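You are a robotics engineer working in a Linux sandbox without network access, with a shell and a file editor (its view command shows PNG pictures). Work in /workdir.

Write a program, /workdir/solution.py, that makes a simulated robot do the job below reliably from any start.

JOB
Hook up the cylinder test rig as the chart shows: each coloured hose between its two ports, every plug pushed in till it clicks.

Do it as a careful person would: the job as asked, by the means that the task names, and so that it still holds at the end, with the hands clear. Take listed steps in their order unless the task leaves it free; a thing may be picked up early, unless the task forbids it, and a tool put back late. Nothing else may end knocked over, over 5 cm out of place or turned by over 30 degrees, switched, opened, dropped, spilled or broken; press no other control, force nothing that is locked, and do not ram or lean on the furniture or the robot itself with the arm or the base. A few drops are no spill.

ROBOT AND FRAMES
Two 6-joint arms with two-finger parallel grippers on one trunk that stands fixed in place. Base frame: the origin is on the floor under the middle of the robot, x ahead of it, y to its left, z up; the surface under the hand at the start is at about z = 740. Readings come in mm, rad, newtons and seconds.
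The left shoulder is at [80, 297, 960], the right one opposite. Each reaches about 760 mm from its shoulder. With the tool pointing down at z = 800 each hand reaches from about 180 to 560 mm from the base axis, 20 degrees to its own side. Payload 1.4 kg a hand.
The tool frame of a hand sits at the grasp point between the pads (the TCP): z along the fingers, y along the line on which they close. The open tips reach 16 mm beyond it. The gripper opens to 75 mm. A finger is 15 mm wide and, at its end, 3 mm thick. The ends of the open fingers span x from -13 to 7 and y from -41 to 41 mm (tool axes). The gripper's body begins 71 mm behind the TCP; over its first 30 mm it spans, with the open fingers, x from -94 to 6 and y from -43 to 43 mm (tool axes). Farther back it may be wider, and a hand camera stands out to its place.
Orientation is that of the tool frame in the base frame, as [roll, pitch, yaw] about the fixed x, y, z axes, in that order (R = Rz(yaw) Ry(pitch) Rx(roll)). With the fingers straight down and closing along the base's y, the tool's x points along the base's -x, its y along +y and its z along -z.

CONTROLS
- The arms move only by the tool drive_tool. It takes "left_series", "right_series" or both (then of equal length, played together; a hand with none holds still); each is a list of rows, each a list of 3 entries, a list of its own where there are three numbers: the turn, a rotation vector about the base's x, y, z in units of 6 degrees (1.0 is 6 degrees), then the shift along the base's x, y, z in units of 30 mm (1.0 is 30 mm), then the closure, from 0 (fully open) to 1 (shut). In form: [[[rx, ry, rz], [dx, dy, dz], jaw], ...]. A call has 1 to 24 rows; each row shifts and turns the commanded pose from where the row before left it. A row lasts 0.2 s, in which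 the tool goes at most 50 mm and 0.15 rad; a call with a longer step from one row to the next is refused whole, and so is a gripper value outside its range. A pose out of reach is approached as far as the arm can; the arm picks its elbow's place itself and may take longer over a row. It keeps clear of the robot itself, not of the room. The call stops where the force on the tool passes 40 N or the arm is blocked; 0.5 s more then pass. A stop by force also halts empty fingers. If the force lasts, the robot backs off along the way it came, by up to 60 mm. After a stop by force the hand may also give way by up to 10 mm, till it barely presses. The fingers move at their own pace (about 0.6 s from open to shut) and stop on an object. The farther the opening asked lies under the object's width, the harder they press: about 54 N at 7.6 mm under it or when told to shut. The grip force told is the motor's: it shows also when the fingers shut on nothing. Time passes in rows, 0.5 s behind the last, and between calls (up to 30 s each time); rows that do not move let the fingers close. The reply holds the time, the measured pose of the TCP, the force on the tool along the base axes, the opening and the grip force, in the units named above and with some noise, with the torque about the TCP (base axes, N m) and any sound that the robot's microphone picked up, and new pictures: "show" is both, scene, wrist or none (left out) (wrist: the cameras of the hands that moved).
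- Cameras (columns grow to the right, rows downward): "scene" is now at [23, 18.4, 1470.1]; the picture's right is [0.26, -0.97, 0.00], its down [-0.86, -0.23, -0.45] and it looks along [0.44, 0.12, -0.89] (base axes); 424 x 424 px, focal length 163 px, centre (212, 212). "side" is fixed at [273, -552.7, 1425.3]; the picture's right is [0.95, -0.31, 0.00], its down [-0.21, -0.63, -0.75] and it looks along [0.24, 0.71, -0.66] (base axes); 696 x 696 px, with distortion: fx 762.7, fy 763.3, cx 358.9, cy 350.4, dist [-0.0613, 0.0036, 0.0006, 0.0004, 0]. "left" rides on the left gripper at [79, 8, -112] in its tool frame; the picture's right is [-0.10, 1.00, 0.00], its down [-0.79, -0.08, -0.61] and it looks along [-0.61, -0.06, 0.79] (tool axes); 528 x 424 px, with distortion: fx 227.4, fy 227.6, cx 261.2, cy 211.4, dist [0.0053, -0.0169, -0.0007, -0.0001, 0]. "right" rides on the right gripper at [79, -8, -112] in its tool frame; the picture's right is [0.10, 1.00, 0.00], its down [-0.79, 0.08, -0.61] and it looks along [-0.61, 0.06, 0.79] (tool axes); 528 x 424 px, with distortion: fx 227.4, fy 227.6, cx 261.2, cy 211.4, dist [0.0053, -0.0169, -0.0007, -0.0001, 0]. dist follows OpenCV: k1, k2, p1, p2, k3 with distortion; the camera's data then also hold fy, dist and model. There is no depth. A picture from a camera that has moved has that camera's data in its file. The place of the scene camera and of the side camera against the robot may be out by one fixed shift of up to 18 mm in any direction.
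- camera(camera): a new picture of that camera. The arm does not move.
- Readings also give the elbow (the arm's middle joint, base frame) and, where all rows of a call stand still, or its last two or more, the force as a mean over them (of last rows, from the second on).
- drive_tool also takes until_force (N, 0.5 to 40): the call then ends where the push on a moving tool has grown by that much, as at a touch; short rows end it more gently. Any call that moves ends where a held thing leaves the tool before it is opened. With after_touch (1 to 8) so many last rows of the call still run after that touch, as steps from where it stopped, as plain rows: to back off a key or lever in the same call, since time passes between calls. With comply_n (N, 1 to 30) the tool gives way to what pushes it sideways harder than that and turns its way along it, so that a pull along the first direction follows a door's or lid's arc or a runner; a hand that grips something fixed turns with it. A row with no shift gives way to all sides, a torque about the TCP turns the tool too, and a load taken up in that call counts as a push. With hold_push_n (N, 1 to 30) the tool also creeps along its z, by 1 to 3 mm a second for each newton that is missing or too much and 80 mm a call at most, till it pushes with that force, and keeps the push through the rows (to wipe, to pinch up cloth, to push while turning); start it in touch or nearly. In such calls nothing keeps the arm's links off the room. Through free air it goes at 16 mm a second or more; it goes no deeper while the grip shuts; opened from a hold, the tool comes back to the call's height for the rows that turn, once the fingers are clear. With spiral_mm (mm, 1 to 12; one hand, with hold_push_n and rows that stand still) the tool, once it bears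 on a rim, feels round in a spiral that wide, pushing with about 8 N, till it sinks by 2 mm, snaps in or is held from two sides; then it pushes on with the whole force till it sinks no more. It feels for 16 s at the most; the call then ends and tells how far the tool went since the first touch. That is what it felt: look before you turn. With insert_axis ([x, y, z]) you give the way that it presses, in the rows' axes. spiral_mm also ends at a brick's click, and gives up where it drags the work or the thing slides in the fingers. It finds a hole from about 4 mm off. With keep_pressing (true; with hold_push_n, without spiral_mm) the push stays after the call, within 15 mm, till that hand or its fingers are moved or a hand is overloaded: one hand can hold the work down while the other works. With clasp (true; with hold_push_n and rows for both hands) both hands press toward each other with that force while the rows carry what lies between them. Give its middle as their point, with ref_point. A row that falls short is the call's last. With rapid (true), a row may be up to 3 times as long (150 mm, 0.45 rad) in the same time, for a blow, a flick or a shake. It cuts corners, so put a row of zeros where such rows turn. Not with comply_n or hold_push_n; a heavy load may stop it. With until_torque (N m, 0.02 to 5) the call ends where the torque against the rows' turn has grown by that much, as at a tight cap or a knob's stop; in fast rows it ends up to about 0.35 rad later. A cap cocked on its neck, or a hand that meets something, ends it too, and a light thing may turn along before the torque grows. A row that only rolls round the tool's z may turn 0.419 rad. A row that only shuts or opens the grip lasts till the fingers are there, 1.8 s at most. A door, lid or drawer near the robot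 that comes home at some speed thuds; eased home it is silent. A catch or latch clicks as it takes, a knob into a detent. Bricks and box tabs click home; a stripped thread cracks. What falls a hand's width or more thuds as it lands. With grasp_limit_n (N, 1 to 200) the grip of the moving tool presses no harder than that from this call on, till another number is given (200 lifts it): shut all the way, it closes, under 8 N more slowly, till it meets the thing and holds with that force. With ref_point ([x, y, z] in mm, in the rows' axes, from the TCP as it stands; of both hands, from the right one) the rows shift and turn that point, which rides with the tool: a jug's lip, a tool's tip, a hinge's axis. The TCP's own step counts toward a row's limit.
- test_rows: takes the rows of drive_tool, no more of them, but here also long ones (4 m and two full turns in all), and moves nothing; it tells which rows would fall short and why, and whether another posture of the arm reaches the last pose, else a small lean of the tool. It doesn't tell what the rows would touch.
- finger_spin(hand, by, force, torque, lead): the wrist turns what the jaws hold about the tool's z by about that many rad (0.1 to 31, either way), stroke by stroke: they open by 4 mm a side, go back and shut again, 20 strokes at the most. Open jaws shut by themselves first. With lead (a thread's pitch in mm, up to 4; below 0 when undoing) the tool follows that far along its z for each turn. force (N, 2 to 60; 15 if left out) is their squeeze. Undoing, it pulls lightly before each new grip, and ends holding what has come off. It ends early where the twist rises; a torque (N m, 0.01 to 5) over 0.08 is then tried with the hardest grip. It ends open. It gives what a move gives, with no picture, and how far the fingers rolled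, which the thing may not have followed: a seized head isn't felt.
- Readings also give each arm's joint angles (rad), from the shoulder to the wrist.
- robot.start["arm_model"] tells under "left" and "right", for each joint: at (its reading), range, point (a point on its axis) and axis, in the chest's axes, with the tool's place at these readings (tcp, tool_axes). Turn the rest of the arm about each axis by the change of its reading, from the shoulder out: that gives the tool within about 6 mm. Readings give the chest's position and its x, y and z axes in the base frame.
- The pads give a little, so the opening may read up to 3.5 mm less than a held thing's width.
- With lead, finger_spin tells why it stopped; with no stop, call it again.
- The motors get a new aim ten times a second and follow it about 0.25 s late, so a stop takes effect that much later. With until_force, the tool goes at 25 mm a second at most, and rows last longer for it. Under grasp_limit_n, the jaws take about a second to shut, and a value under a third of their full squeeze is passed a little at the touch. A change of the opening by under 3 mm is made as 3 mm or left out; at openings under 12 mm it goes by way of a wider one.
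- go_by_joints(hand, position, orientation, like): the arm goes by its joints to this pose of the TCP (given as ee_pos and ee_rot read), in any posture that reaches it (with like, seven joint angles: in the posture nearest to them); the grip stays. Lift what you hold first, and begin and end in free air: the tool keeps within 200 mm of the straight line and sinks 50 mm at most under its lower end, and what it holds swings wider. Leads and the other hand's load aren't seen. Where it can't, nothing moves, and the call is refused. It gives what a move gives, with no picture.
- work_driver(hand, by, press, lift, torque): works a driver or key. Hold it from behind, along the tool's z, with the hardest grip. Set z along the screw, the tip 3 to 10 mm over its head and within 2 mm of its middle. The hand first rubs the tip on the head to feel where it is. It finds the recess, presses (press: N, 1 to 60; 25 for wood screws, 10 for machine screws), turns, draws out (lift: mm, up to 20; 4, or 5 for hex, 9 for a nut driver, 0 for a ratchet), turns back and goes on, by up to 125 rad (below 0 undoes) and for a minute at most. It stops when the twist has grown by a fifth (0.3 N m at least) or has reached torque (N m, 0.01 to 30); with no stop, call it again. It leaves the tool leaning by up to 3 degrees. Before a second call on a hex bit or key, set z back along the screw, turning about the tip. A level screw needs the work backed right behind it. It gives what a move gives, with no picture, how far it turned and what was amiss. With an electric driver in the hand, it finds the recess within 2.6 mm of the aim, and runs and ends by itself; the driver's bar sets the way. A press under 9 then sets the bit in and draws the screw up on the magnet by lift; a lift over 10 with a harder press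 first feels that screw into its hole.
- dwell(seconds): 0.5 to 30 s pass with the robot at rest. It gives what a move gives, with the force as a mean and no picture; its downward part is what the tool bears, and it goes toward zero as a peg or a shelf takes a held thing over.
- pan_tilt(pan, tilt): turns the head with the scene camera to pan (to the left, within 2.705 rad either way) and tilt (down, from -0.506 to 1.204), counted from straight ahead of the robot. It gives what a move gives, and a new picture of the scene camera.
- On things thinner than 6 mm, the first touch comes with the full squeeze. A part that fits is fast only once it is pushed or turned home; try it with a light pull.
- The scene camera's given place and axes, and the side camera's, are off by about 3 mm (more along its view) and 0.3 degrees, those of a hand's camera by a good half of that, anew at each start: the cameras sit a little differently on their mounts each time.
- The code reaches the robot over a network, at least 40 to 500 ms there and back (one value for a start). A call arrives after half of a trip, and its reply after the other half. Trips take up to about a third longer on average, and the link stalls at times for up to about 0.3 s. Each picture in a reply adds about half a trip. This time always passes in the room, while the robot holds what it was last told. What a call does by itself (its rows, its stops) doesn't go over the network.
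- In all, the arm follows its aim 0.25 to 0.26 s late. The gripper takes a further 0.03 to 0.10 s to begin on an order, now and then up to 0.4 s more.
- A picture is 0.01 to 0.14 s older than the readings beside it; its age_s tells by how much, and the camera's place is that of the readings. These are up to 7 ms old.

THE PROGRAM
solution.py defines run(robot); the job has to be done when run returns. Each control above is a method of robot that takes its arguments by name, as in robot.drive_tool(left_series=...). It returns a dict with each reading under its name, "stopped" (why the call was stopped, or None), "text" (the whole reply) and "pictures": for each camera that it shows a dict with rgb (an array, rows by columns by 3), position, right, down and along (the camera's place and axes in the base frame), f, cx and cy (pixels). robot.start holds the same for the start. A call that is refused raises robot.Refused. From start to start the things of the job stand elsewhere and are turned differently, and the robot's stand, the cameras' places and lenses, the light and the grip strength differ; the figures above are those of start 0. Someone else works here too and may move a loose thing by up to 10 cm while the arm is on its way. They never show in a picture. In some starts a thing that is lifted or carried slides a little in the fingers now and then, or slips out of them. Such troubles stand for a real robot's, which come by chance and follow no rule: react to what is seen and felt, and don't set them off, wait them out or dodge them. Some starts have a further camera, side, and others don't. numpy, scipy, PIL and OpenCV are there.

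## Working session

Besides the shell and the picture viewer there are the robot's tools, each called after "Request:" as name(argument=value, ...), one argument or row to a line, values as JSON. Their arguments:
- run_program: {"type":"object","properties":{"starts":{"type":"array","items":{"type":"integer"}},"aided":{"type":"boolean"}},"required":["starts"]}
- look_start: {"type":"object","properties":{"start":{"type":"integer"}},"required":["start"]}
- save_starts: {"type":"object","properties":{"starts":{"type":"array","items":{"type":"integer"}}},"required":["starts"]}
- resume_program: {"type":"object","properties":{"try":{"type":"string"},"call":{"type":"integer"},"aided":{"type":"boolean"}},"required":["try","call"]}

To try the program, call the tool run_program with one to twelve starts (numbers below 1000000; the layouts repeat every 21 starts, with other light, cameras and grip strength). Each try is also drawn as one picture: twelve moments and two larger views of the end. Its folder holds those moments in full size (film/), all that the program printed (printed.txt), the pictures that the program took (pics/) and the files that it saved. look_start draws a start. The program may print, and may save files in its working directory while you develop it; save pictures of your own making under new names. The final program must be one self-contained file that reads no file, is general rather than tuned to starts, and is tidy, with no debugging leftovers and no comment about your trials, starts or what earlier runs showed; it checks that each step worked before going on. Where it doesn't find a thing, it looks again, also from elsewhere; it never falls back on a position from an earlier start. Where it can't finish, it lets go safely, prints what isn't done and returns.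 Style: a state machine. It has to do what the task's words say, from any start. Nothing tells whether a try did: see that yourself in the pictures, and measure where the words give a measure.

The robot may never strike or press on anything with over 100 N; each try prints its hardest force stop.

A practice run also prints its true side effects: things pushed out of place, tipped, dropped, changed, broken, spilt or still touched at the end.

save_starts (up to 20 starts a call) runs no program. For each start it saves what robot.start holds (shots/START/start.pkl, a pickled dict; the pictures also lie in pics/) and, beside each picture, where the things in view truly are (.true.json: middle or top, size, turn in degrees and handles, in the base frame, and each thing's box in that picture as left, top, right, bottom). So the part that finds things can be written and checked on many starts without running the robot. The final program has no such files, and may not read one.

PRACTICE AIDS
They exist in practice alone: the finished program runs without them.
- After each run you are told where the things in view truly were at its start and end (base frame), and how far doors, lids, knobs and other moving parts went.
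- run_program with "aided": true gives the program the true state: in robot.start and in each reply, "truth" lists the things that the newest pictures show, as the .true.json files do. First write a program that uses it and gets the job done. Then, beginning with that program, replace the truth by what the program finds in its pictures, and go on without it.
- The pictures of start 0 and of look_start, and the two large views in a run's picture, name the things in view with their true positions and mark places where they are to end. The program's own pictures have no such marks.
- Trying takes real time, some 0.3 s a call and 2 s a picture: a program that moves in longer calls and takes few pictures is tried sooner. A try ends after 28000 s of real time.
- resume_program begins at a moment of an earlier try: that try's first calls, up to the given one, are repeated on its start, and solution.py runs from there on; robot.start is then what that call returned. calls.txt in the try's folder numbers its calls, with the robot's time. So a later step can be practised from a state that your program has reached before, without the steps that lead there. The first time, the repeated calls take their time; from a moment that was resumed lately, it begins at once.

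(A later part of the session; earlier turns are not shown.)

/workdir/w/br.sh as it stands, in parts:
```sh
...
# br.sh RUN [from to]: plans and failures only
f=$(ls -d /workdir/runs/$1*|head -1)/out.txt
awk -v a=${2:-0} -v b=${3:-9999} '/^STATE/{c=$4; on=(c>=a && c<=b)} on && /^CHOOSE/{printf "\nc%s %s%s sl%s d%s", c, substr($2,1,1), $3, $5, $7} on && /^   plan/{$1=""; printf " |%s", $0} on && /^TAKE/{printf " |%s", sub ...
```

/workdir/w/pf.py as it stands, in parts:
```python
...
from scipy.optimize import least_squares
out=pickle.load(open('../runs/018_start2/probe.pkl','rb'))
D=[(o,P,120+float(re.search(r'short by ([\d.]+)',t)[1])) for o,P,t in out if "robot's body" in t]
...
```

Request:
run_program(
  starts=[196,217,193,197,202,207,208,209,214,218,230,223],
)

```text
start 196: the program ran to its end; ended at 833 s after 483 calls; force stops 0; side effects: none; picture: runs/031_start196/film.png
truly, at the start (base frame, mm): red air hose middle [472.0, 46.0, 744.0]; red hose plug middle [473.0, 202.0, 747.0], turned 0.0 degrees; red hose plug middle [472.0, -110.0, 747.0], turned 1.0 degrees; yellow air hose middle [383.0, -64.0, 744.0]; yellow hose plug middle [427.0, 85.0, 747.0], turned -17.0 degrees; yellow hose plug middle [339.0, -214.0, 747.0], turned 163.0 degrees; green air hose middle [257.0, 12.0, 744.0]; green hose plug middle [283.0, 166.0, 747.0], turned 168.0 degrees; green hose plug middle [231.0, -142.0, 747.0], turned -9.0 degrees; blue air hose middle [338.0, -61.0, 744.0]; blue hose plug middle [375.0, 157.0, 747.0], turned -10.0 degrees; blue hose plug middle [300.0, -279.0, 747.0], turned -10.0 degrees; teal mailer right front ear middle [251.0, 470.0, 741.0], turned to -0.0 degrees (shut 90.0, open 0.0); teal mailer right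 outer wall middle [333.0, 465.0, 741.0], turned to -0.0 degrees (shut 90.0, open 0.0); teal mailer right wall top middle [333.0, 435.0, 741.0], turned to 0.0 degrees (shut 90.0, open 0.0); teal mailer right inner wall middle [333.0, 406.0, 741.0], turned to 0.0 degrees (shut 90.0, open 0.0)
truly, at the end (base frame, mm): red air hose middle [385.0, 219.0, 778.0]; red hose plug middle [469.0, 260.0, 782.0], turned -90.0 degrees; red hose plug middle [469.0, 180.0, 782.0], turned -90.0 degrees; yellow air hose middle [385.0, 90.0, 774.0]; yellow hose plug middle [469.0, 125.0, 782.0], turned -95.0 degrees; yellow hose plug middle [469.0, 45.0, 782.0], turned -57.0 degrees; green air hose middle [385.0, -86.0, 772.0]; green hose plug middle [469.0, -51.0, 781.0], turned 93.0 degrees; green hose plug middle [469.0, -131.0, 782.0], turned 84.0 degrees; blue air hose middle [366.0, -112.0, 762.0]; blue hose plug middle [469.0, -3.0, 782.0], turned -164.0 degrees; blue hose plug middle [469.0, -231.0, 782.0], turned -86.0 degrees; flanged inner race middle [348.0, -450.0, 758.0], turned -90.0 degrees; teal mailer right front ear middle [251.0, 470.0, 741.0], turned to -0.0 degrees (shut 90.0, open 0.0); teal mailer right outer wall middle [333.0, 465.0, 741.0], turned to -0.0 degrees (shut 90.0, open 0.0); teal mailer middle [333.0, 585.0, 741.0], turned -90.0 degrees
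truly, parts that move: teal mailer right front ear turns from 90 (shut) to 0 (open) degrees: -0 at the start, -0 to -0 on the way, -0 at the end; teal mailer right outer wall turns from 90 (shut) to 0 (open) degrees: -0 at the start, -0 to -0 on the way, -0 at the end; teal mailer right wall top turns from 90 (shut) to 0 (open) degrees: 0 at the start, 0 to 0 on the way, 0 at the end; teal mailer right inner wall turns from 90 (shut) to 0 (open) degrees: 0 at the start, 0 to 0 on the way, 0 at the end; teal mailer front wall turns from 90 (shut) to 0 (open) degrees: 0 at the start, 0 to 0 on the way, 0 at the end; teal mailer right back ear turns from 90 (shut) to 0 (open) degrees: 0 at the start, 0 to 0 on the way, 0 at the end; teal mailer right lid wing turns from 90 (shut) to 0 (open) degrees: 0 at the start, 0 to 0 on the way, 0 at the end

start 217: the program ran to its end; ended at 776 s after 452 calls; force stops 0; side effects: none; picture: runs/031_start217/film.png
truly, at the start (base frame, mm): red air hose middle [472.0, 47.0, 744.0]; red hose plug middle [473.0, 203.0, 747.0], turned 0.0 degrees; red hose plug middle [472.0, -109.0, 747.0], turned 2.0 degrees; yellow air hose middle [383.0, -64.0, 744.0]; yellow hose plug middle [427.0, 86.0, 747.0], turned -17.0 degrees; yellow hose plug middle [339.0, -214.0, 747.0], turned 163.0 degrees; green air hose middle [257.0, 12.0, 744.0]; green hose plug middle [283.0, 166.0, 747.0], turned 168.0 degrees; green hose plug middle [231.0, -142.0, 747.0], turned -9.0 degrees; blue air hose middle [338.0, -61.0, 744.0]; blue hose plug middle [375.0, 157.0, 747.0], turned -10.0 degrees; blue hose plug middle [300.0, -279.0, 747.0], turned -10.0 degrees; teal mailer right inner wall middle [333.0, 406.0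, 741.0], turned to 0.0 degrees (shut 90.0, open 0.0); teal mailer right wall top middle [333.0, 435.0, 741.0], turned to 0.0 degrees (shut 90.0, open 0.0); steel tyre middle [403.0, -370.0, 752.0], turned -90.0 degrees; teal mailer right outer wall middle [333.0, 465.0, 741.0], turned to -0.0 degrees (shut 90.0, open 0.0)
truly, at the end (base frame, mm): red air hose middle [385.0, 225.0, 773.0]; red hose plug middle [469.0, 260.0, 782.0], turned 95.0 degrees; yellow air hose middle [385.0, 90.0, 774.0]; yellow hose plug middle [469.0, 125.0, 782.0], turned -94.0 degrees; yellow hose plug middle [469.0, 45.0, 782.0], turned -82.0 degrees; green air hose middle [385.0, -86.0, 773.0]; green hose plug middle [469.0, -51.0, 781.0], turned 92.0 degrees; green hose plug middle [469.0, -131.0, 782.0], turned 89.0 degrees; blue air hose middle [366.0, -112.0, 763.0]; blue hose plug middle [469.0, -3.0, 782.0], turned 120.0 degrees; blue hose plug middle [469.0, -231.0, 782.0], turned -81.0 degrees; teal mailer right front ear middle [251.0, 470.0, 741.0], turned to -0.0 degrees (shut 90.0, open 0.0); teal mailer right outer wall middle [333.0, 465.0, 741.0], turned to -0.0 degrees (shut 90.0, open 0.0); flanged inner race middle [348.0, -450.0, 758.0], turned -90.0 degrees; teal mailer front wall middle [250.0, 585.0, 741.0], turned to 0.0 degrees (shut 90.0, open 0.0); teal mailer middle [333.0, 585.0, 741.0], turned -90.0 degrees
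truly, parts that move: teal mailer right inner wall turns from 90 (shut) to 0 (open) degrees: 0 at the start, 0 to 0 on the way, 0 at the end; teal mailer right wall top turns from 90 (shut) to 0 (open) degrees: 0 at the start, 0 to 0 on the way, 0 at the end; teal mailer right outer wall turns from 90 (shut) to 0 (open) degrees: -0 at the start, -0 to -0 on the way, -0 at the end; teal mailer right front ear turns from 90 (shut) to 0 (open) degrees: -0 at the start, -0 to -0 on the way, -0 at the end; teal mailer front wall turns from 90 (shut) to 0 (open) degrees: 0 at the start, 0 to 0 on the way, 0 at the end; teal mailer right back ear turns from 90 (shut) to 0 (open) degrees: 0 at the start, 0 to 0 on the way, 0 at the end; teal mailer right lid wing turns from 90 (shut) to 0 (open) degrees: 0 at the start, 0 to 0 on the way, 0 at the end

start 193: the program ran to its end; ended at 1031 s after 569 calls; force stops 0; side effects: none; picture: runs/031_start193/film.png
truly, at the start (base frame, mm): red air hose middle [234.0, 77.0, 744.0]; red hose plug middle [270.0, 229.0, 747.0], turned -13.0 degrees; red hose plug middle [199.0, -75.0, 747.0], turned -12.0 degrees; yellow air hose middle [415.0, 101.0, 744.0]; yellow hose plug middle [417.0, 256.0, 747.0], turned -1.0 degrees; yellow hose plug middle [413.0, -56.0, 747.0], turned 179.0 degrees; green air hose middle [266.0, -59.0, 744.0]; green hose plug middle [256.0, 97.0, 747.0], turned -179.0 degrees; green hose plug middle [276.0, -214.0, 747.0], turned 4.0 degrees; blue air hose middle [347.0, 66.0, 744.0]; blue hose plug middle [377.0, 285.0, 747.0], turned -8.0 degrees; blue hose plug middle [318.0, -153.0, 747.0], turned -8.0 degrees; teal mailer right inner wall middle [283.0, 456.0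, 741.0], turned to 0.0 degrees (shut 90.0, open 0.0); teal mailer right wall top middle [283.0, 485.0, 741.0], turned to 0.0 degrees (shut 90.0, open 0.0); steel tyre middle [353.0, -320.0, 752.0], turned -90.0 degrees; teal mailer right outer wall middle [283.0, 515.0, 741.0], turned to -0.0 degrees (shut 90.0, open 0.0)
truly, at the end (base frame, mm): red air hose middle [336.0, 277.0, 773.0]; red hose plug middle [418.0, 311.0, 782.0], turned -103.0 degrees; red hose plug middle [419.0, 230.0, 782.0], turned 88.0 degrees; yellow air hose middle [335.0, 135.0, 775.0]; yellow hose plug middle [419.0, 176.0, 782.0], turned 89.0 degrees; yellow hose plug middle [419.0, 95.0, 782.0], turned 91.0 degrees; green air hose middle [334.0, -36.0, 774.0]; green hose plug middle [419.0, -1.0, 782.0], turned 89.0 degrees; green hose plug middle [419.0, -81.0, 782.0], turned 82.0 degrees; blue air hose middle [316.0, -62.0, 763.0]; blue hose plug middle [419.0, 47.0, 782.0], turned 96.0 degrees; blue hose plug middle [419.0, -181.0, 782.0], turned -87.0 degrees; teal mailer right outer wall middle [283.0, 515.0, 741.0], turned to -0.0 degrees (shut 90.0, open 0.0); teal mailer right wall top middle [283.0, 485.0, 741.0], turned to 0.0 degrees (shut 90.0, open 0.0); teal mailer right inner wall middle [283.0, 456.0, 741.0], turned to 0.0 degrees (shut 90.0, open 0.0); teal mailer right back ear middle [365.0, 521.0, 741.0], turned to 0.0 degrees (shut 90.0, open 0.0)
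truly, parts that move: teal mailer right inner wall turns from 90 (shut) to 0 (open) degrees: 0 at the start, 0 to 0 on the way, 0 at the end; teal mailer right wall top turns from 90 (shut) to 0 (open) degrees: 0 at the start, 0 to 0 on the way, 0 at the end; teal mailer right outer wall turns from 90 (shut) to 0 (open) degrees: -0 at the start, -0 to -0 on the way, -0 at the end; teal mailer right back ear turns from 90 (shut) to 0 (open) degrees: 0 at the start, 0 to 0 on the way, 0 at the end; teal mailer right front ear turns from 90 (shut) to 0 (open) degrees: -0 at the start, -0 to -0 on the way, -0 at the end

start 197: the program ran to its end; ended at 1033 s after 591 calls; force stops 0; side effects: none; picture: runs/031_start197/film.png
truly, at the start (base frame, mm): red air hose middle [232.0, 107.0, 744.0]; red hose plug middle [271.0, 258.0, 747.0], turned -15.0 degrees; red hose plug middle [194.0, -44.0, 747.0], turned -19.0 degrees; yellow air hose middle [389.0, 159.0, 746.0]; yellow hose plug middle [411.0, 314.0, 747.0], turned 172.0 degrees; yellow hose plug middle [358.0, 7.0, 748.0], turned 3.0 degrees; green air hose middle [188.0, 32.0, 744.0]; green hose plug middle [208.0, 187.0, 747.0], turned -8.0 degrees; green hose plug middle [168.0, -122.0, 747.0], turned -9.0 degrees; blue air hose middle [358.0, 117.0, 744.0]; blue hose plug middle [305.0, 332.0, 747.0], turned 13.0 degrees; blue hose plug middle [412.0, -97.0, 747.0], turned -163.0 degrees; steel tyre middle [353.0, -320.0, 752.0], turned -90.0 degrees; teal mailer right inner wall middle [283.0, 456.0, 741.0], turned to 0.0 degrees (shut 90.0, open 0.0); teal mailer right wall top middle [283.0, 485.0, 741.0], turned to 0.0 degrees (shut 90.0, open 0.0); hose chart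 middle [669.0, -38.0, 873.0], turned -88.0 degrees
truly, at the end (base frame, mm): red air hose middle [337.0, 268.0, 775.0]; red hose plug middle [418.0, 310.0, 782.0], turned -91.0 degrees; red hose plug middle [419.0, 230.0, 781.0], turned -90.0 degrees; yellow air hose middle [335.0, 139.0, 775.0]; yellow hose plug middle [419.0, 175.0, 782.0], turned -93.0 degrees; yellow hose plug middle [419.0, 95.0, 782.0], turned 89.0 degrees; green air hose middle [334.0, -36.0, 773.0]; green hose plug middle [419.0, -1.0, 782.0], turned 92.0 degrees; green hose plug middle [419.0, -81.0, 782.0], turned 82.0 degrees; blue air hose middle [315.0, -72.0, 771.0]; blue hose plug middle [419.0, 47.0, 782.0], turned 91.0 degrees; blue hose plug middle [419.0, -181.0, 782.0], turned 90.0 degrees; teal mailer right outer wall middle [283.0, 515.0, 741.0], turned to -0.0 degrees (shut 90.0, open 0.0); teal mailer right wall top middle [283.0, 485.0, 741.0], turned to 0.0 degrees (shut 90.0, open 0.0); teal mailer right back ear middle [365.0, 520.0, 741.0], turned to 0.0 degrees (shut 90.0, open 0.0); teal mailer right inner wall middle [283.0, 456.0, 741.0], turned to 0.0 degrees (shut 90.0, open 0.0)
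truly, parts that move: teal mailer right inner wall turns from 90 (shut) to 0 (open) degrees: 0 at the start, 0 to 0 on the way, 0 at the end; teal mailer right wall top turns from 90 (shut) to 0 (open) degrees: 0 at the start, 0 to 0 on the way, 0 at the end; teal mailer right outer wall turns from 90 (shut) to 0 (open) degrees: -0 at the start, -0 to -0 on the way, -0 at the end; teal mailer right back ear turns from 90 (shut) to 0 (open) degrees: 0 at the start, 0 to 0 on the way, 0 at the end

start 202: the program ran to its end; ended at 875 s after 472 calls; force stops 0; side effects: none; picture: runs/031_start202/film.png
truly, at the start (base frame, mm): red air hose middle [314.0, 106.0, 744.0]; red hose plug middle [279.0, 258.0, 747.0], turned 13.0 degrees; red hose plug middle [349.0, -46.0, 747.0], turned 15.0 degrees; yellow air hose middle [454.0, 21.0, 744.0]; yellow hose plug middle [471.0, 176.0, 747.0], turned -6.0 degrees; yellow hose plug middle [438.0, -134.0, 747.0], turned 173.0 degrees; green air hose middle [242.0, 98.0, 744.0]; green hose plug middle [234.0, 254.0, 747.0], turned -179.0 degrees; green hose plug middle [250.0, -58.0, 747.0], turned 3.0 degrees; blue air hose middle [349.0, 81.0, 744.0]; blue hose plug middle [324.0, 301.0, 747.0], turned 6.0 degrees; blue hose plug middle [373.0, -138.0, 747.0], turned 6.0 degrees; teal mailer right inner wall middle [333.0, 456.0, 741.0], turned to 0.0 degrees (shut 90.0, open 0.0); steel tyre middle [403.0, -320.0, 752.0], turned -90.0 degrees; teal mailer right wall top middle [333.0, 485.0, 741.0], turned to 0.0 degrees (shut 90.0, open 0.0); teal mailer right outer wall middle [333.0, 515.0, 741.0], turned to -0.0 degrees (shut 90.0, open 0.0)
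truly, at the end (base frame, mm): red air hose middle [385.0, 275.0, 774.0]; red hose plug middle [469.0, 310.0, 782.0], turned -98.0 degrees; red hose plug middle [469.0, 230.0, 782.0], turned 88.0 degrees; yellow air hose middle [385.0, 139.0, 774.0]; yellow hose plug middle [469.0, 175.0, 782.0], turned 94.0 degrees; yellow hose plug middle [469.0, 95.0, 782.0], turned 88.0 degrees; green air hose middle [385.0, -36.0, 774.0]; green hose plug middle [469.0, -1.0, 782.0], turned 99.0 degrees; green hose plug middle [469.0, -81.0, 782.0], turned -85.0 degrees; blue air hose middle [366.0, -62.0, 763.0]; blue hose plug middle [469.0, 47.0, 782.0], turned 106.0 degrees; blue hose plug middle [469.0, -181.0, 782.0], turned -70.0 degrees; teal mailer right outer wall middle [333.0, 515.0, 741.0], turned to -0.0 degrees (shut 90.0, open 0.0); teal mailer right front ear middle [251.0, 520.0, 741.0], turned to -0.0 degrees (shut 90.0, open 0.0); teal mailer right wall top middle [333.0, 485.0, 741.0], turned to 0.0 degrees (shut 90.0, open 0.0); teal mailer right inner wall middle [333.0, 456.0, 741.0], turned to 0.0 degrees (shut 90.0, open 0.0)
truly, parts that move: teal mailer right inner wall turns from 90 (shut) to 0 (open) degrees: 0 at the start, 0 to 0 on the way, 0 at the end; teal mailer right wall top turns from 90 (shut) to 0 (open) degrees: 0 at the start, 0 to 0 on the way, 0 at the end; teal mailer right outer wall turns from 90 (shut) to 0 (open) degrees: -0 at the start, -0 to -0 on the way, -0 at the end; teal mailer right front ear turns from 90 (shut) to 0 (open) degrees: -0 at the start, -0 to -0 on the way, -0 at the end; teal mailer right back ear turns from 90 (shut) to 0 (open) degrees: 0 at the start, 0 to 0 on the way, 0 at the end

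start 207: the program ran to its end; ended at 1265 s after 647 calls; force stops 0; side effects: none; picture: runs/031_start207/film.png
truly, at the start (base frame, mm): red air hose middle [321.0, 144.0, 744.0]; red hose plug middle [264.0, 289.0, 747.0], turned -159.0 degrees; red hose plug middle [381.0, 0.0, 747.0], turned 21.0 degrees; yellow air hose middle [489.0, 104.0, 744.0]; yellow hose plug middle [500.0, 259.0, 747.0], turned -5.0 degrees; yellow hose plug middle [477.0, -52.0, 747.0], turned 175.0 degrees; green air hose middle [317.0, 7.0, 745.0]; green hose plug middle [342.0, 161.0, 748.0], turned 115.0 degrees; green hose plug middle [294.0, -148.0, 747.0], turned -7.0 degrees; blue air hose middle [481.0, 222.0, 744.0]; blue hose plug middle [538.0, 436.0, 747.0], turned -15.0 degrees; blue hose plug middle [424.0, 8.0, 747.0], turned -15.0 degrees; teal mailer right inner wall middle [383.0, 506.0, 741.0], turned to 0.0 degrees (shut 90.0, open 0.0); teal mailer right wall top middle [383.0, 535.0, 741.0], turned to 0.0 degrees (shut 90.0, open 0.0); steel tyre middle [453.0, -270.0, 752.0], turned -90.0 degrees; teal mailer right front ear middle [301.0, 570.0, 741.0], turned to -0.0 degrees (shut 90.0, open 0.0)
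truly, at the end (base frame, mm): red air hose middle [435.0, 324.0, 775.0]; red hose plug middle [519.0, 360.0, 782.0], turned -97.0 degrees; red hose plug middle [519.0, 280.0, 782.0], turned 89.0 degrees; yellow air hose middle [435.0, 188.0, 774.0]; yellow hose plug middle [519.0, 225.0, 782.0], turned 105.0 degrees; yellow hose plug middle [519.0, 145.0, 782.0], turned 87.0 degrees; green air hose middle [435.0, 6.0, 780.0]; green hose plug middle [519.0, 49.0, 782.0], turned 88.0 degrees; green hose plug middle [519.0, -31.0, 782.0], turned 92.0 degrees; blue air hose middle [416.0, -11.0, 762.0]; blue hose plug middle [519.0, 97.0, 782.0], turned 95.0 degrees; blue hose plug middle [519.0, -131.0, 782.0], turned 84.0 degrees; teal mailer right front ear middle [301.0, 570.0, 741.0], turned to -0.0 degrees (shut 90.0, open 0.0); teal mailer right inner wall middle [383.0, 506.0, 741.0], turned to 0.0 degrees (shut 90.0, open 0.0); teal mailer right wall top middle [383.0, 535.0, 741.0], turned to 0.0 degrees (shut 90.0, open 0.0); teal mailer right outer wall middle [383.0, 565.0, 741.0], turned to -0.0 degrees (shut 90.0, open 0.0)
truly, parts that move: teal mailer right inner wall turns from 90 (shut) to 0 (open) degrees: 0 at the start, 0 to 0 on the way, 0 at the end; teal mailer right wall top turns from 90 (shut) to 0 (open) degrees: 0 at the start, 0 to 0 on the way, 0 at the end; teal mailer right front ear turns from 90 (shut) to 0 (open) degrees: -0 at the start, -0 to -0 on the way, -0 at the end; teal mailer right outer wall turns from 90 (shut) to 0 (open) degrees: -0 at the start, -0 to -0 on the way, -0 at the end; teal mailer front wall turns from 90 (shut) to 0 (open) degrees: 0 at the start, 0 to 0 on the way, 0 at the end; teal mailer right back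 ear turns from 90 (shut) to 0 (open) degrees: 0 at the start, 0 to 0 on the way, 0 at the end; teal mailer right lid wing turns from 90 (shut) to 0 (open) degrees: 0 at the start, 0 to 0 on the way, 0 at the end

start 208: the program ran to its end; ended at 850 s after 489 calls; force stops 0; side effects: none; picture: runs/031_start208/film.png
truly, at the start (base frame, mm): red air hose middle [339.0, -59.0, 744.0]; red hose plug middle [329.0, 96.0, 747.0], turned 4.0 degrees; red hose plug middle [351.0, -215.0, 747.0], turned 6.0 degrees; yellow air hose middle [453.0, -74.0, 747.0]; yellow hose plug middle [453.0, 82.0, 748.0], turned 4.0 degrees; yellow hose plug middle [454.0, -230.0, 748.0], turned 177.0 degrees; green air hose middle [308.0, -181.0, 744.0]; green hose plug middle [274.0, -28.0, 747.0], turned -170.0 degrees; green hose plug middle [341.0, -333.0, 747.0], turned 12.0 degrees; blue air hose middle [446.0, -15.0, 744.0]; blue hose plug middle [420.0, 204.0, 747.0], turned -7.0 degrees; blue hose plug middle [475.0, -233.0, 747.0], turned -4.0 degrees; steel tyre middle [403.0, -420.0, 752.0], turned -90.0 degrees; flanged inner race middle [348.0, -500.0, 758.0], turned -90.0 degrees; brass cage middle [448.0, -505.0, 749.0], turned -80.0 degrees; teal mailer right inner wall middle [333.0, 356.0, 741.0], turned to 0.0 degrees (shut 90.0, open 0.0)
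truly, at the end (base frame, mm): red air hose middle [385.0, 175.0, 773.0]; red hose plug middle [469.0, 210.0, 782.0], turned 104.0 degrees; red hose plug middle [469.0, 130.0, 781.0], turned 83.0 degrees; yellow air hose middle [384.0, 29.0, 779.0]; yellow hose plug middle [469.0, 75.0, 782.0], turned 84.0 degrees; yellow hose plug middle [469.0, -5.0, 781.0], turned 124.0 degrees; green air hose middle [385.0, -136.0, 773.0]; green hose plug middle [469.0, -101.0, 782.0], turned 97.0 degrees; green hose plug middle [469.0, -181.0, 782.0], turned -84.0 degrees; blue air hose middle [366.0, -162.0, 761.0]; blue hose plug middle [469.0, -53.0, 781.0], turned 98.0 degrees; blue hose plug middle [469.0, -281.0, 782.0], turned 77.0 degrees; flanged inner race middle [348.0, -500.0, 758.0], turned -90.0 degrees; teal mailer front wall middle [250.0, 535.0, 741.0], turned to 0.0 degrees (shut 90.0, open 0.0); teal mailer middle [333.0, 535.0, 741.0], turned -90.0 degrees; teal mailer right front ear middle [251.0, 420.0, 741.0], turned to -0.0 degrees (shut 90.0, open 0.0)
truly, parts that move: teal mailer right inner wall turns from 90 (shut) to 0 (open) degrees: 0 at the start, 0 to 0 on the way, 0 at the end; teal mailer front wall turns from 90 (shut) to 0 (open) degrees: 0 at the start, 0 to 0 on the way, 0 at the end; teal mailer right front ear turns from 90 (shut) to 0 (open) degrees: -0 at the start, -0 to -0 on the way, -0 at the end; teal mailer right outer wall turns from 90 (shut) to 0 (open) degrees: -0 at the start, -0 to -0 on the way, -0 at the end; teal mailer right wall top turns from 90 (shut) to 0 (open) degrees: 0 at the start, 0 to 0 on the way, 0 at the end; teal mailer right back ear turns from 90 (shut) to 0 (open) degrees: 0 at the start, 0 to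 0 on the way, 0 at the end

start 209: the program ran to its end; ended at 1222 s after 612 calls; force stops 2, the hardest at 61 N; side effects: none; picture: runs/031_start209/film.png
truly, at the start (base frame, mm): red air hose middle [239.0, 44.0, 744.0]; red hose plug middle [203.0, 196.0, 747.0], turned 15.0 degrees; red hose plug middle [265.0, -109.0, 747.0], turned -171.0 degrees; yellow air hose middle [391.0, -49.0, 744.0]; yellow hose plug middle [383.0, 106.0, 747.0], turned 3.0 degrees; yellow hose plug middle [399.0, -205.0, 747.0], turned -178.0 degrees; green air hose middle [237.0, -28.0, 746.0]; green hose plug middle [230.0, 128.0, 748.0], turned 21.0 degrees; green hose plug middle [251.0, -183.0, 748.0], turned -173.0 degrees; blue air hose middle [296.0, -59.0, 744.0]; blue hose plug middle [344.0, 157.0, 747.0], turned -15.0 degrees; blue hose plug middle [248.0, -275.0, 747.0], turned -14.0 degrees; steel tyre middle [353.0, -420.0, 752.0], turned -90.0 degrees; teal mailer right inner wall middle [283.0, 356.0, 741.0], turned to 0.0 degrees (shut 90.0, open 0.0); teal mailer right wall top middle [283.0, 385.0, 741.0], turned to 0.0 degrees (shut 90.0, open 0.0); teal mailer right outer wall middle [283.0, 415.0, 741.0], turned to -0.0 degrees (shut 90.0, open 0.0)
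truly, at the end (base frame, mm): red air hose middle [335.0, 175.0, 775.0]; red hose plug middle [419.0, 210.0, 782.0], turned 99.0 degrees; yellow air hose middle [336.0, 36.0, 776.0]; yellow hose plug middle [419.0, 75.0, 782.0], turned -90.0 degrees; yellow hose plug middle [419.0, -5.0, 782.0], turned -90.0 degrees; green air hose middle [335.0, -137.0, 774.0]; green hose plug middle [419.0, -101.0, 782.0], turned 91.0 degrees; green hose plug middle [419.0, -181.0, 782.0], turned -88.0 degrees; blue air hose middle [316.0, -161.0, 763.0]; blue hose plug middle [419.0, -53.0, 781.0], turned 166.0 degrees; blue hose plug middle [419.0, -281.0, 782.0], turned -60.0 degrees; flanged inner race middle [298.0, -500.0, 758.0], turned -90.0 degrees; teal mailer middle [283.0, 535.0, 741.0], turned -90.0 degrees; teal mailer back wall middle [366.0, 535.0, 741.0], turned to -0.0 degrees (shut 90.0, open 0.0); brass cage middle [398.0, -505.0, 749.0], turned -80.0 degrees; steel tyre middle [353.0, -420.0, 752.0], turned -90.0 degrees
truly, parts that move: teal mailer right inner wall turns from 90 (shut) to 0 (open) degrees: 0 at the start, 0 to 0 on the way, 0 at the end; teal mailer right wall top turns from 90 (shut) to 0 (open) degrees: 0 at the start, 0 to 0 on the way, 0 at the end; teal mailer right outer wall turns from 90 (shut) to 0 (open) degrees: -0 at the start, -0 to -0 on the way, -0 at the end; teal mailer back wall turns from 90 (shut) to 0 (open) degrees: -0 at the start, -0 to -0 on the way, -0 at the end; teal mailer front wall turns from 90 (shut) to 0 (open) degrees: 0 at the start, 0 to 0 on the way, 0 at the end; teal mailer right back ear turns from 90 (shut) to 0 (open) degrees: 0 at the start, 0 to 0 on the way, 0 at the end

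start 214: the program ran to its end; ended at 991 s after 572 calls; force stops 0; side effects: none; picture: runs/031_start214/film.png
truly, at the start (base frame, mm): red air hose middle [234.0, 77.0, 744.0]; red hose plug middle [270.0, 229.0, 747.0], turned -13.0 degrees; red hose plug middle [199.0, -75.0, 747.0], turned -12.0 degrees; yellow air hose middle [415.0, 101.0, 744.0]; yellow hose plug middle [417.0, 256.0, 747.0], turned -1.0 degrees; yellow hose plug middle [413.0, -56.0, 747.0], turned 179.0 degrees; green air hose middle [266.0, -59.0, 744.0]; green hose plug middle [256.0, 97.0, 747.0], turned -179.0 degrees; green hose plug middle [276.0, -214.0, 747.0], turned 4.0 degrees; blue air hose middle [347.0, 66.0, 744.0]; blue hose plug middle [377.0, 285.0, 747.0], turned -8.0 degrees; blue hose plug middle [318.0, -153.0, 747.0], turned -8.0 degrees; steel tyre middle [353.0, -320.0, 752.0], turned -90.0 degrees; teal mailer right inner wall middle [283.0, 456.0, 741.0], turned to 0.0 degrees (shut 90.0, open 0.0); teal mailer right wall top middle [283.0, 485.0, 741.0], turned to 0.0 degrees (shut 90.0, open 0.0); flanged inner race middle [298.0, -400.0, 758.0], turned -90.0 degrees
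truly, at the end (base frame, mm): red air hose middle [336.0, 276.0, 773.0]; red hose plug middle [418.0, 310.0, 782.0], turned -93.0 degrees; red hose plug middle [419.0, 230.0, 782.0], turned 90.0 degrees; yellow air hose middle [335.0, 139.0, 775.0]; yellow hose plug middle [419.0, 175.0, 782.0], turned 91.0 degrees; yellow hose plug middle [419.0, 95.0, 782.0], turned 89.0 degrees; green air hose middle [334.0, -36.0, 774.0]; green hose plug middle [419.0, -1.0, 782.0], turned 92.0 degrees; green hose plug middle [419.0, -81.0, 782.0], turned -88.0 degrees; blue air hose middle [316.0, -62.0, 763.0]; blue hose plug middle [419.0, 47.0, 782.0], turned 94.0 degrees; blue hose plug middle [419.0, -181.0, 782.0], turned 88.0 degrees; teal mailer right outer wall middle [283.0, 515.0, 741.0], turned to -0.0 degrees (shut 90.0, open 0.0); teal mailer right wall top middle [283.0, 485.0, 741.0], turned to 0.0 degrees (shut 90.0, open 0.0); teal mailer right inner wall middle [283.0, 456.0, 741.0], turned to 0.0 degrees (shut 90.0, open 0.0); teal mailer right back ear middle [365.0, 521.0, 741.0], turned to 0.0 degrees (shut 90.0, open 0.0)
truly, parts that move: teal mailer right inner wall turns from 90 (shut) to 0 (open) degrees: 0 at the start, 0 to 0 on the way, 0 at the end; teal mailer right wall top turns from 90 (shut) to 0 (open) degrees: 0 at the start, 0 to 0 on the way, 0 at the end; teal mailer right outer wall turns from 90 (shut) to 0 (open) degrees: -0 at the start, -0 to -0 on the way, -0 at the end; teal mailer right back ear turns from 90 (shut) to 0 (open) degrees: 0 at the start, 0 to 0 on the way, 0 at the end; teal mailer right front ear turns from 90 (shut) to 0 (open) degrees: -0 at the start, -0 to -0 on the way, -0 at the end

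start 218: the program ran to its end; ended at 1122 s after 612 calls; force stops 0; side effects: none; picture: runs/031_start218/film.png
truly, at the start (base frame, mm): red air hose middle [232.0, 107.0, 744.0]; red hose plug middle [271.0, 259.0, 747.0], turned -15.0 degrees; red hose plug middle [194.0, -44.0, 747.0], turned -19.0 degrees; yellow air hose middle [389.0, 159.0, 746.0]; yellow hose plug middle [411.0, 314.0, 747.0], turned 172.0 degrees; yellow hose plug middle [358.0, 7.0, 748.0], turned 3.0 degrees; green air hose middle [188.0, 33.0, 744.0]; green hose plug middle [207.0, 187.0, 747.0], turned -8.0 degrees; green hose plug middle [168.0, -122.0, 747.0], turned -9.0 degrees; blue air hose middle [358.0, 118.0, 744.0]; blue hose plug middle [305.0, 332.0, 747.0], turned 13.0 degrees; blue hose plug middle [412.0, -97.0, 747.0], turned -163.0 degrees; steel tyre middle [353.0, -320.0, 752.0], turned -90.0 degrees; teal mailer right inner wall middle [283.0, 456.0, 741.0], turned to 0.0 degrees (shut 90.0, open 0.0); teal mailer right wall top middle [283.0, 485.0, 741.0], turned to 0.0 degrees (shut 90.0, open 0.0); teal mailer right outer wall middle [283.0, 515.0, 741.0], turned to -0.0 degrees (shut 90.0, open 0.0)
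truly, at the end (base frame, mm): red air hose middle [336.0, 277.0, 774.0]; red hose plug middle [419.0, 311.0, 782.0], turned -98.0 degrees; red hose plug middle [419.0, 230.0, 782.0], turned 89.0 degrees; yellow air hose middle [334.0, 133.0, 779.0]; yellow hose plug middle [419.0, 175.0, 782.0], turned 89.0 degrees; yellow hose plug middle [419.0, 95.0, 782.0], turned 90.0 degrees; green air hose middle [334.0, -36.0, 774.0]; green hose plug middle [419.0, -1.0, 782.0], turned 91.0 degrees; green hose plug middle [419.0, -81.0, 782.0], turned -48.0 degrees; blue air hose middle [316.0, -61.0, 763.0]; blue hose plug middle [419.0, 47.0, 782.0], turned 102.0 degrees; blue hose plug middle [418.0, -181.0, 782.0], turned 74.0 degrees; teal mailer right outer wall middle [283.0, 515.0, 741.0], turned to -0.0 degrees (shut 90.0, open 0.0); teal mailer right wall top middle [283.0, 485.0, 741.0], turned to 0.0 degrees (shut 90.0, open 0.0); teal mailer right back ear middle [365.0, 521.0, 741.0], turned to 0.0 degrees (shut 90.0, open 0.0); teal mailer right inner wall middle [283.0, 456.0, 741.0], turned to 0.0 degrees (shut 90.0, open 0.0)
truly, parts that move: teal mailer right inner wall turns from 90 (shut) to 0 (open) degrees: 0 at the start, 0 to 0 on the way, 0 at the end; teal mailer right wall top turns from 90 (shut) to 0 (open) degrees: 0 at the start, 0 to 0 on the way, 0 at the end; teal mailer right outer wall turns from 90 (shut) to 0 (open) degrees: -0 at the start, -0 to -0 on the way, -0 at the end; teal mailer right back ear turns from 90 (shut) to 0 (open) degrees: 0 at the start, 0 to 0 on the way, 0 at the end; teal mailer right front ear turns from 90 (shut) to 0 (open) degrees: -0 at the start, -0 to -0 on the way, -0 at the end

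start 230: the program ran to its end; ended at 989 s after 530 calls; force stops 0; side effects: none; picture: runs/031_start230/film.png
truly, at the start (base frame, mm): red air hose middle [239.0, 44.0, 744.0]; red hose plug middle [203.0, 196.0, 747.0], turned 15.0 degrees; red hose plug middle [265.0, -109.0, 747.0], turned -171.0 degrees; yellow air hose middle [391.0, -49.0, 744.0]; yellow hose plug middle [383.0, 106.0, 747.0], turned 3.0 degrees; yellow hose plug middle [399.0, -205.0, 747.0], turned -178.0 degrees; green air hose middle [237.0, -28.0, 746.0]; green hose plug middle [230.0, 128.0, 748.0], turned 21.0 degrees; green hose plug middle [251.0, -183.0, 748.0], turned -173.0 degrees; blue air hose middle [296.0, -59.0, 744.0]; blue hose plug middle [344.0, 157.0, 747.0], turned -15.0 degrees; blue hose plug middle [248.0, -275.0, 747.0], turned -14.0 degrees; steel tyre middle [353.0, -420.0, 752.0], turned -90.0 degrees; teal mailer right inner wall middle [283.0, 356.0, 741.0], turned to 0.0 degrees (shut 90.0, open 0.0); teal mailer right wall top middle [283.0, 385.0, 741.0], turned to 0.0 degrees (shut 90.0, open 0.0); flanged inner race middle [298.0, -500.0, 758.0], turned -90.0 degrees
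truly, at the end (base frame, mm): red air hose middle [335.0, 175.0, 775.0]; red hose plug middle [419.0, 210.0, 782.0], turned 92.0 degrees; yellow air hose middle [335.0, 40.0, 774.0]; yellow hose plug middle [419.0, 75.0, 782.0], turned -93.0 degrees; yellow hose plug middle [419.0, -5.0, 782.0], turned 85.0 degrees; green air hose middle [335.0, -136.0, 775.0]; green hose plug middle [419.0, -101.0, 782.0], turned -93.0 degrees; green hose plug middle [419.0, -181.0, 782.0], turned -90.0 degrees; blue air hose middle [316.0, -162.0, 762.0]; blue hose plug middle [419.0, -53.0, 782.0], turned 99.0 degrees; blue hose plug middle [419.0, -281.0, 782.0], turned -84.0 degrees; flanged inner race middle [298.0, -500.0, 758.0], turned -90.0 degrees; teal mailer middle [283.0, 535.0, 741.0], turned -90.0 degrees; teal mailer back wall middle [366.0, 535.0, 741.0], turned to -0.0 degrees (shut 90.0, open 0.0); brass cage middle [398.0, -505.0, 749.0], turned -80.0 degrees; steel tyre middle [353.0, -420.0, 752.0], turned -90.0 degrees
truly, parts that move: teal mailer right inner wall turns from 90 (shut) to 0 (open) degrees: 0 at the start, 0 to 0 on the way, 0 at the end; teal mailer right wall top turns from 90 (shut) to 0 (open) degrees: 0 at the start, 0 to 0 on the way, 0 at the end; teal mailer back wall turns from 90 (shut) to 0 (open) degrees: -0 at the start, -0 to -0 on the way, -0 at the end; teal mailer front wall turns from 90 (shut) to 0 (open) degrees: 0 at the start, 0 to 0 on the way, 0 at the end; teal mailer right outer wall turns from 90 (shut) to 0 (open) degrees: -0 at the start, -0 to -0 on the way, -0 at the end; teal mailer right back ear turns from 90 (shut) to 0 (open) degrees: 0 at the start, 0 to 0 on the way, 0 at the end

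start 223: the program ran to its end; ended at 1123 s after 597 calls; force stops 0; side effects: none; picture: runs/031_start223/film.png
truly, at the start (base frame, mm): red air hose middle [314.0, 106.0, 744.0]; red hose plug middle [279.0, 258.0, 747.0], turned 13.0 degrees; red hose plug middle [349.0, -46.0, 747.0], turned 15.0 degrees; yellow air hose middle [454.0, 21.0, 744.0]; yellow hose plug middle [471.0, 176.0, 747.0], turned -6.0 degrees; yellow hose plug middle [438.0, -134.0, 747.0], turned 173.0 degrees; green air hose middle [242.0, 98.0, 744.0]; green hose plug middle [234.0, 254.0, 747.0], turned -179.0 degrees; green hose plug middle [250.0, -58.0, 747.0], turned 3.0 degrees; blue air hose middle [349.0, 81.0, 744.0]; blue hose plug middle [324.0, 301.0, 747.0], turned 6.0 degrees; blue hose plug middle [373.0, -138.0, 747.0], turned 6.0 degrees; teal mailer right inner wall middle [333.0, 456.0, 741.0], turned to 0.0 degrees (shut 90.0, open 0.0); teal mailer right wall top middle [333.0, 485.0, 741.0], turned to 0.0 degrees (shut 90.0, open 0.0); steel tyre middle [403.0, -320.0, 752.0], turned -90.0 degrees; teal mailer right outer wall middle [333.0, 515.0, 741.0], turned to -0.0 degrees (shut 90.0, open 0.0)
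truly, at the end (base frame, mm): red air hose middle [385.0, 275.0, 775.0]; red hose plug middle [469.0, 310.0, 782.0], turned -96.0 degrees; red hose plug middle [469.0, 230.0, 782.0], turned 90.0 degrees; yellow air hose middle [385.0, 140.0, 775.0]; yellow hose plug middle [469.0, 175.0, 782.0], turned -91.0 degrees; yellow hose plug middle [469.0, 95.0, 782.0], turned -85.0 degrees; green air hose middle [385.0, -35.0, 773.0]; green hose plug middle [469.0, -1.0, 782.0], turned 106.0 degrees; green hose plug middle [469.0, -81.0, 782.0], turned -85.0 degrees; blue air hose middle [365.0, -61.0, 765.0]; blue hose plug middle [469.0, 47.0, 782.0], turned 62.0 degrees; blue hose plug middle [469.0, -181.0, 782.0], turned 79.0 degrees; teal mailer right outer wall middle [333.0, 515.0, 741.0], turned to -0.0 degrees (shut 90.0, open 0.0); teal mailer right wall top middle [333.0, 485.0, 741.0], turned to 0.0 degrees (shut 90.0, open 0.0); teal mailer right front ear middle [251.0, 520.0, 741.0], turned to -0.0 degrees (shut 90.0, open 0.0); teal mailer right inner wall middle [333.0, 456.0, 741.0], turned to 0.0 degrees (shut 90.0, open 0.0)
truly, parts that move: teal mailer right inner wall turns from 90 (shut) to 0 (open) degrees: 0 at the start, 0 to 0 on the way, 0 at the end; teal mailer right wall top turns from 90 (shut) to 0 (open) degrees: 0 at the start, 0 to 0 on the way, 0 at the end; teal mailer right outer wall turns from 90 (shut) to 0 (open) degrees: -0 at the start, -0 to -0 on the way, -0 at the end; teal mailer right front ear turns from 90 (shut) to 0 (open) degrees: -0 at the start, -0 to -0 on the way, -0 at the end; teal mailer right back ear turns from 90 (shut) to 0 (open) degrees: 0 at the start, 0 to 0 on the way, 0 at the end
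```

```bash
cd /workdir/w; cp -r ../src ../old/src_031; grep -c 'heard: snap' ../runs/031_*/out.txt | sed 's/..\/runs\///; s/\/out.txt//' | tr '\n' ' '; echo; grep -E 'FAILED|SHORT|   gap' ../runs/031_*/out.txt | sed 's/..\/runs\/031_start//; s/\/out.txt//' | cut -c1-130; cat ../runs/031_*/printed.txt | head
```

```text
031_start193:8 031_start196:8 031_start197:8 031_start202:8 031_start207:8 031_start208:8 031_start209:8 031_start214:8 031_start217:8 031_start218:8 031_start223:8 031_start230:8 
193:  SHORT stopped in row 9 (left hand): the held thing left the tool; the commanded pose is now the measured one []
193:FAILED the left arm was held up
193:FAILED the red plug is not seen in the fingers
196:  SHORT stopped in row 8 (right hand): the held thing left the tool; the commanded pose is now the measured one []
196:FAILED the right arm was held up
196:FAILED missed the yellow hose
196:  SHORT stopped in row 1 (left hand): the arm was blocked; the commanded pose is now the measured one []
197:   gap B 8.5 [ 0.2 -0.2] q 0.45 all [8.5 4.5 8.8 4.4 9.2 4.4] drift [-0.5 -0.1 -0.5] depth 9.9 False
197:   gap A 6.9 [-0.1 -0.1] q 0.44 all [6.5 4.3 6.6 4.3 6.9 4.4] drift [-0.1 -0.5 -1.1] depth 10.9 False
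197:  SHORT stopped in row 4 (left hand): the arm was blocked; the commanded pose is now the measured one []
197:   gap AIR 9.8 [ 0.2 -0.1] q 0.38 all [2.2 2.6 9.2 3.6 9.8 3.8] drift [ 0.   0.6 -0.2] depth 7.5 False
197:  SHORT stopped in row 4 (left hand): the arm was blocked; the commanded pose is now the measured one []
197:   gap AIR 5.1 [0.2 0. ] q 0.44 all [4.5 4.  4.9 4.3 5.1 4.4] drift [ 0.1 -0.9 -0.1] depth 7.6 False
207:   gap B 10.1 [-0.4 -0.1] q 0.39 all [ 0.8  2.3 10.1  3.9 10.3  3.9] drift [-0.2  0.5 -1.1] depth 12.2 False
207:   gap B 5.4 [1.2 0.1] q 0.16 all [0.1 0.5 5.2 1.5 5.4 1.6] drift [-0.2 -0.2 -1.4] depth 5.8 False
207:  SHORT stopped in row 4 (left hand): the arm was blocked; the commanded pose is now the measured one []
207:   gap P 6.3 [ 0.3 -0. ] q 0.48 all [5.9 4.5 6.3 4.8 6.6 4.5] drift [-0.1  1.2 -1.6] depth 7.0 False
208:FAILED the blue hose is not where it was
208:  SHORT stopped in row 4 (right hand): the arm was blocked; the commanded pose is now the measured one []
208:   gap 2 4.4 [ 1.3 -0.1] q 0.48 all [4.4 4.8 4.6 4.8 4.8 4.8] drift [ 0.1  1.5 -0.8] depth 12.0 False
209:  SHORT stopped in row 6 (right hand): the force on the tool passed its limit at 61 N (the readings are from after the stop); 
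209:   gap 2 0.0 [0. 0.] q 0.00 all [ 0.  0.  5.  0. 10.  0.] drift [ 2.6 -0.9  2.3] depth -9.2 False
209:  SHORT stopped in row 4 (right hand): the arm was blocked; the commanded pose is now the measured one []
209:   gap 2 0.4 [ 1.1 -0. ] q 0.30 all [0.4 3.  1.  2.9 8.3 2.5] drift [0.4 1.6 0.1] depth 16.5 False
209:  SHORT stopped in row 4 (right hand): the force on the tool passed its limit at 40 N (the readings are from after the stop); 
209:   gap 2 0.0 [0. 0.] q 0.00 all [ 0.  0.  5.  0. 10.  0.] drift [1.  1.7 2.3] depth 23.0 False
209:FAILED the blue plug does not go into port 2
214:  SHORT stopped in row 1 (right hand): the arm was blocked; the commanded pose is now the measured one []
214:   gap 1 6.3 [0.4 0.1] q 0.38 all [5.8 3.7 6.1 3.8 6.3 3.8] drift [-1.2  1.  -0.6] depth 8.3 False
214:FAILED the blue plug is not seen in the fingers
214:  SHORT stopped in row 3 (left hand): the arm was blocked; the commanded pose is now the measured one []
214:   gap AIR 8.7 [ 0.  -0.2] q 0.41 all [8.7 4.1 9.1 3.9 9.4 3.9] drift [-0.7 -0.6 -0.2] depth 7.8 False
217:  SHORT stopped in row 4 (left hand): the arm was blocked; the commanded pose is now the measured one []
217:   gap AIR 2.1 [ 0.2 -0.1] q 0.40 all [1.5 3.6 2.1 4.  2.8 3.7] drift [ 0.3 -1.6  0.5] depth 12.2 False
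223:FAILED the red plug does not go into port IN
230:   gap 1 6.0 [ 0.2 -0.1] q 0.50 all [-0.8  4.3  6.   5.   6.1  4.9] drift [ 0.3 -0.3 -0.2] depth 11.7 False
```

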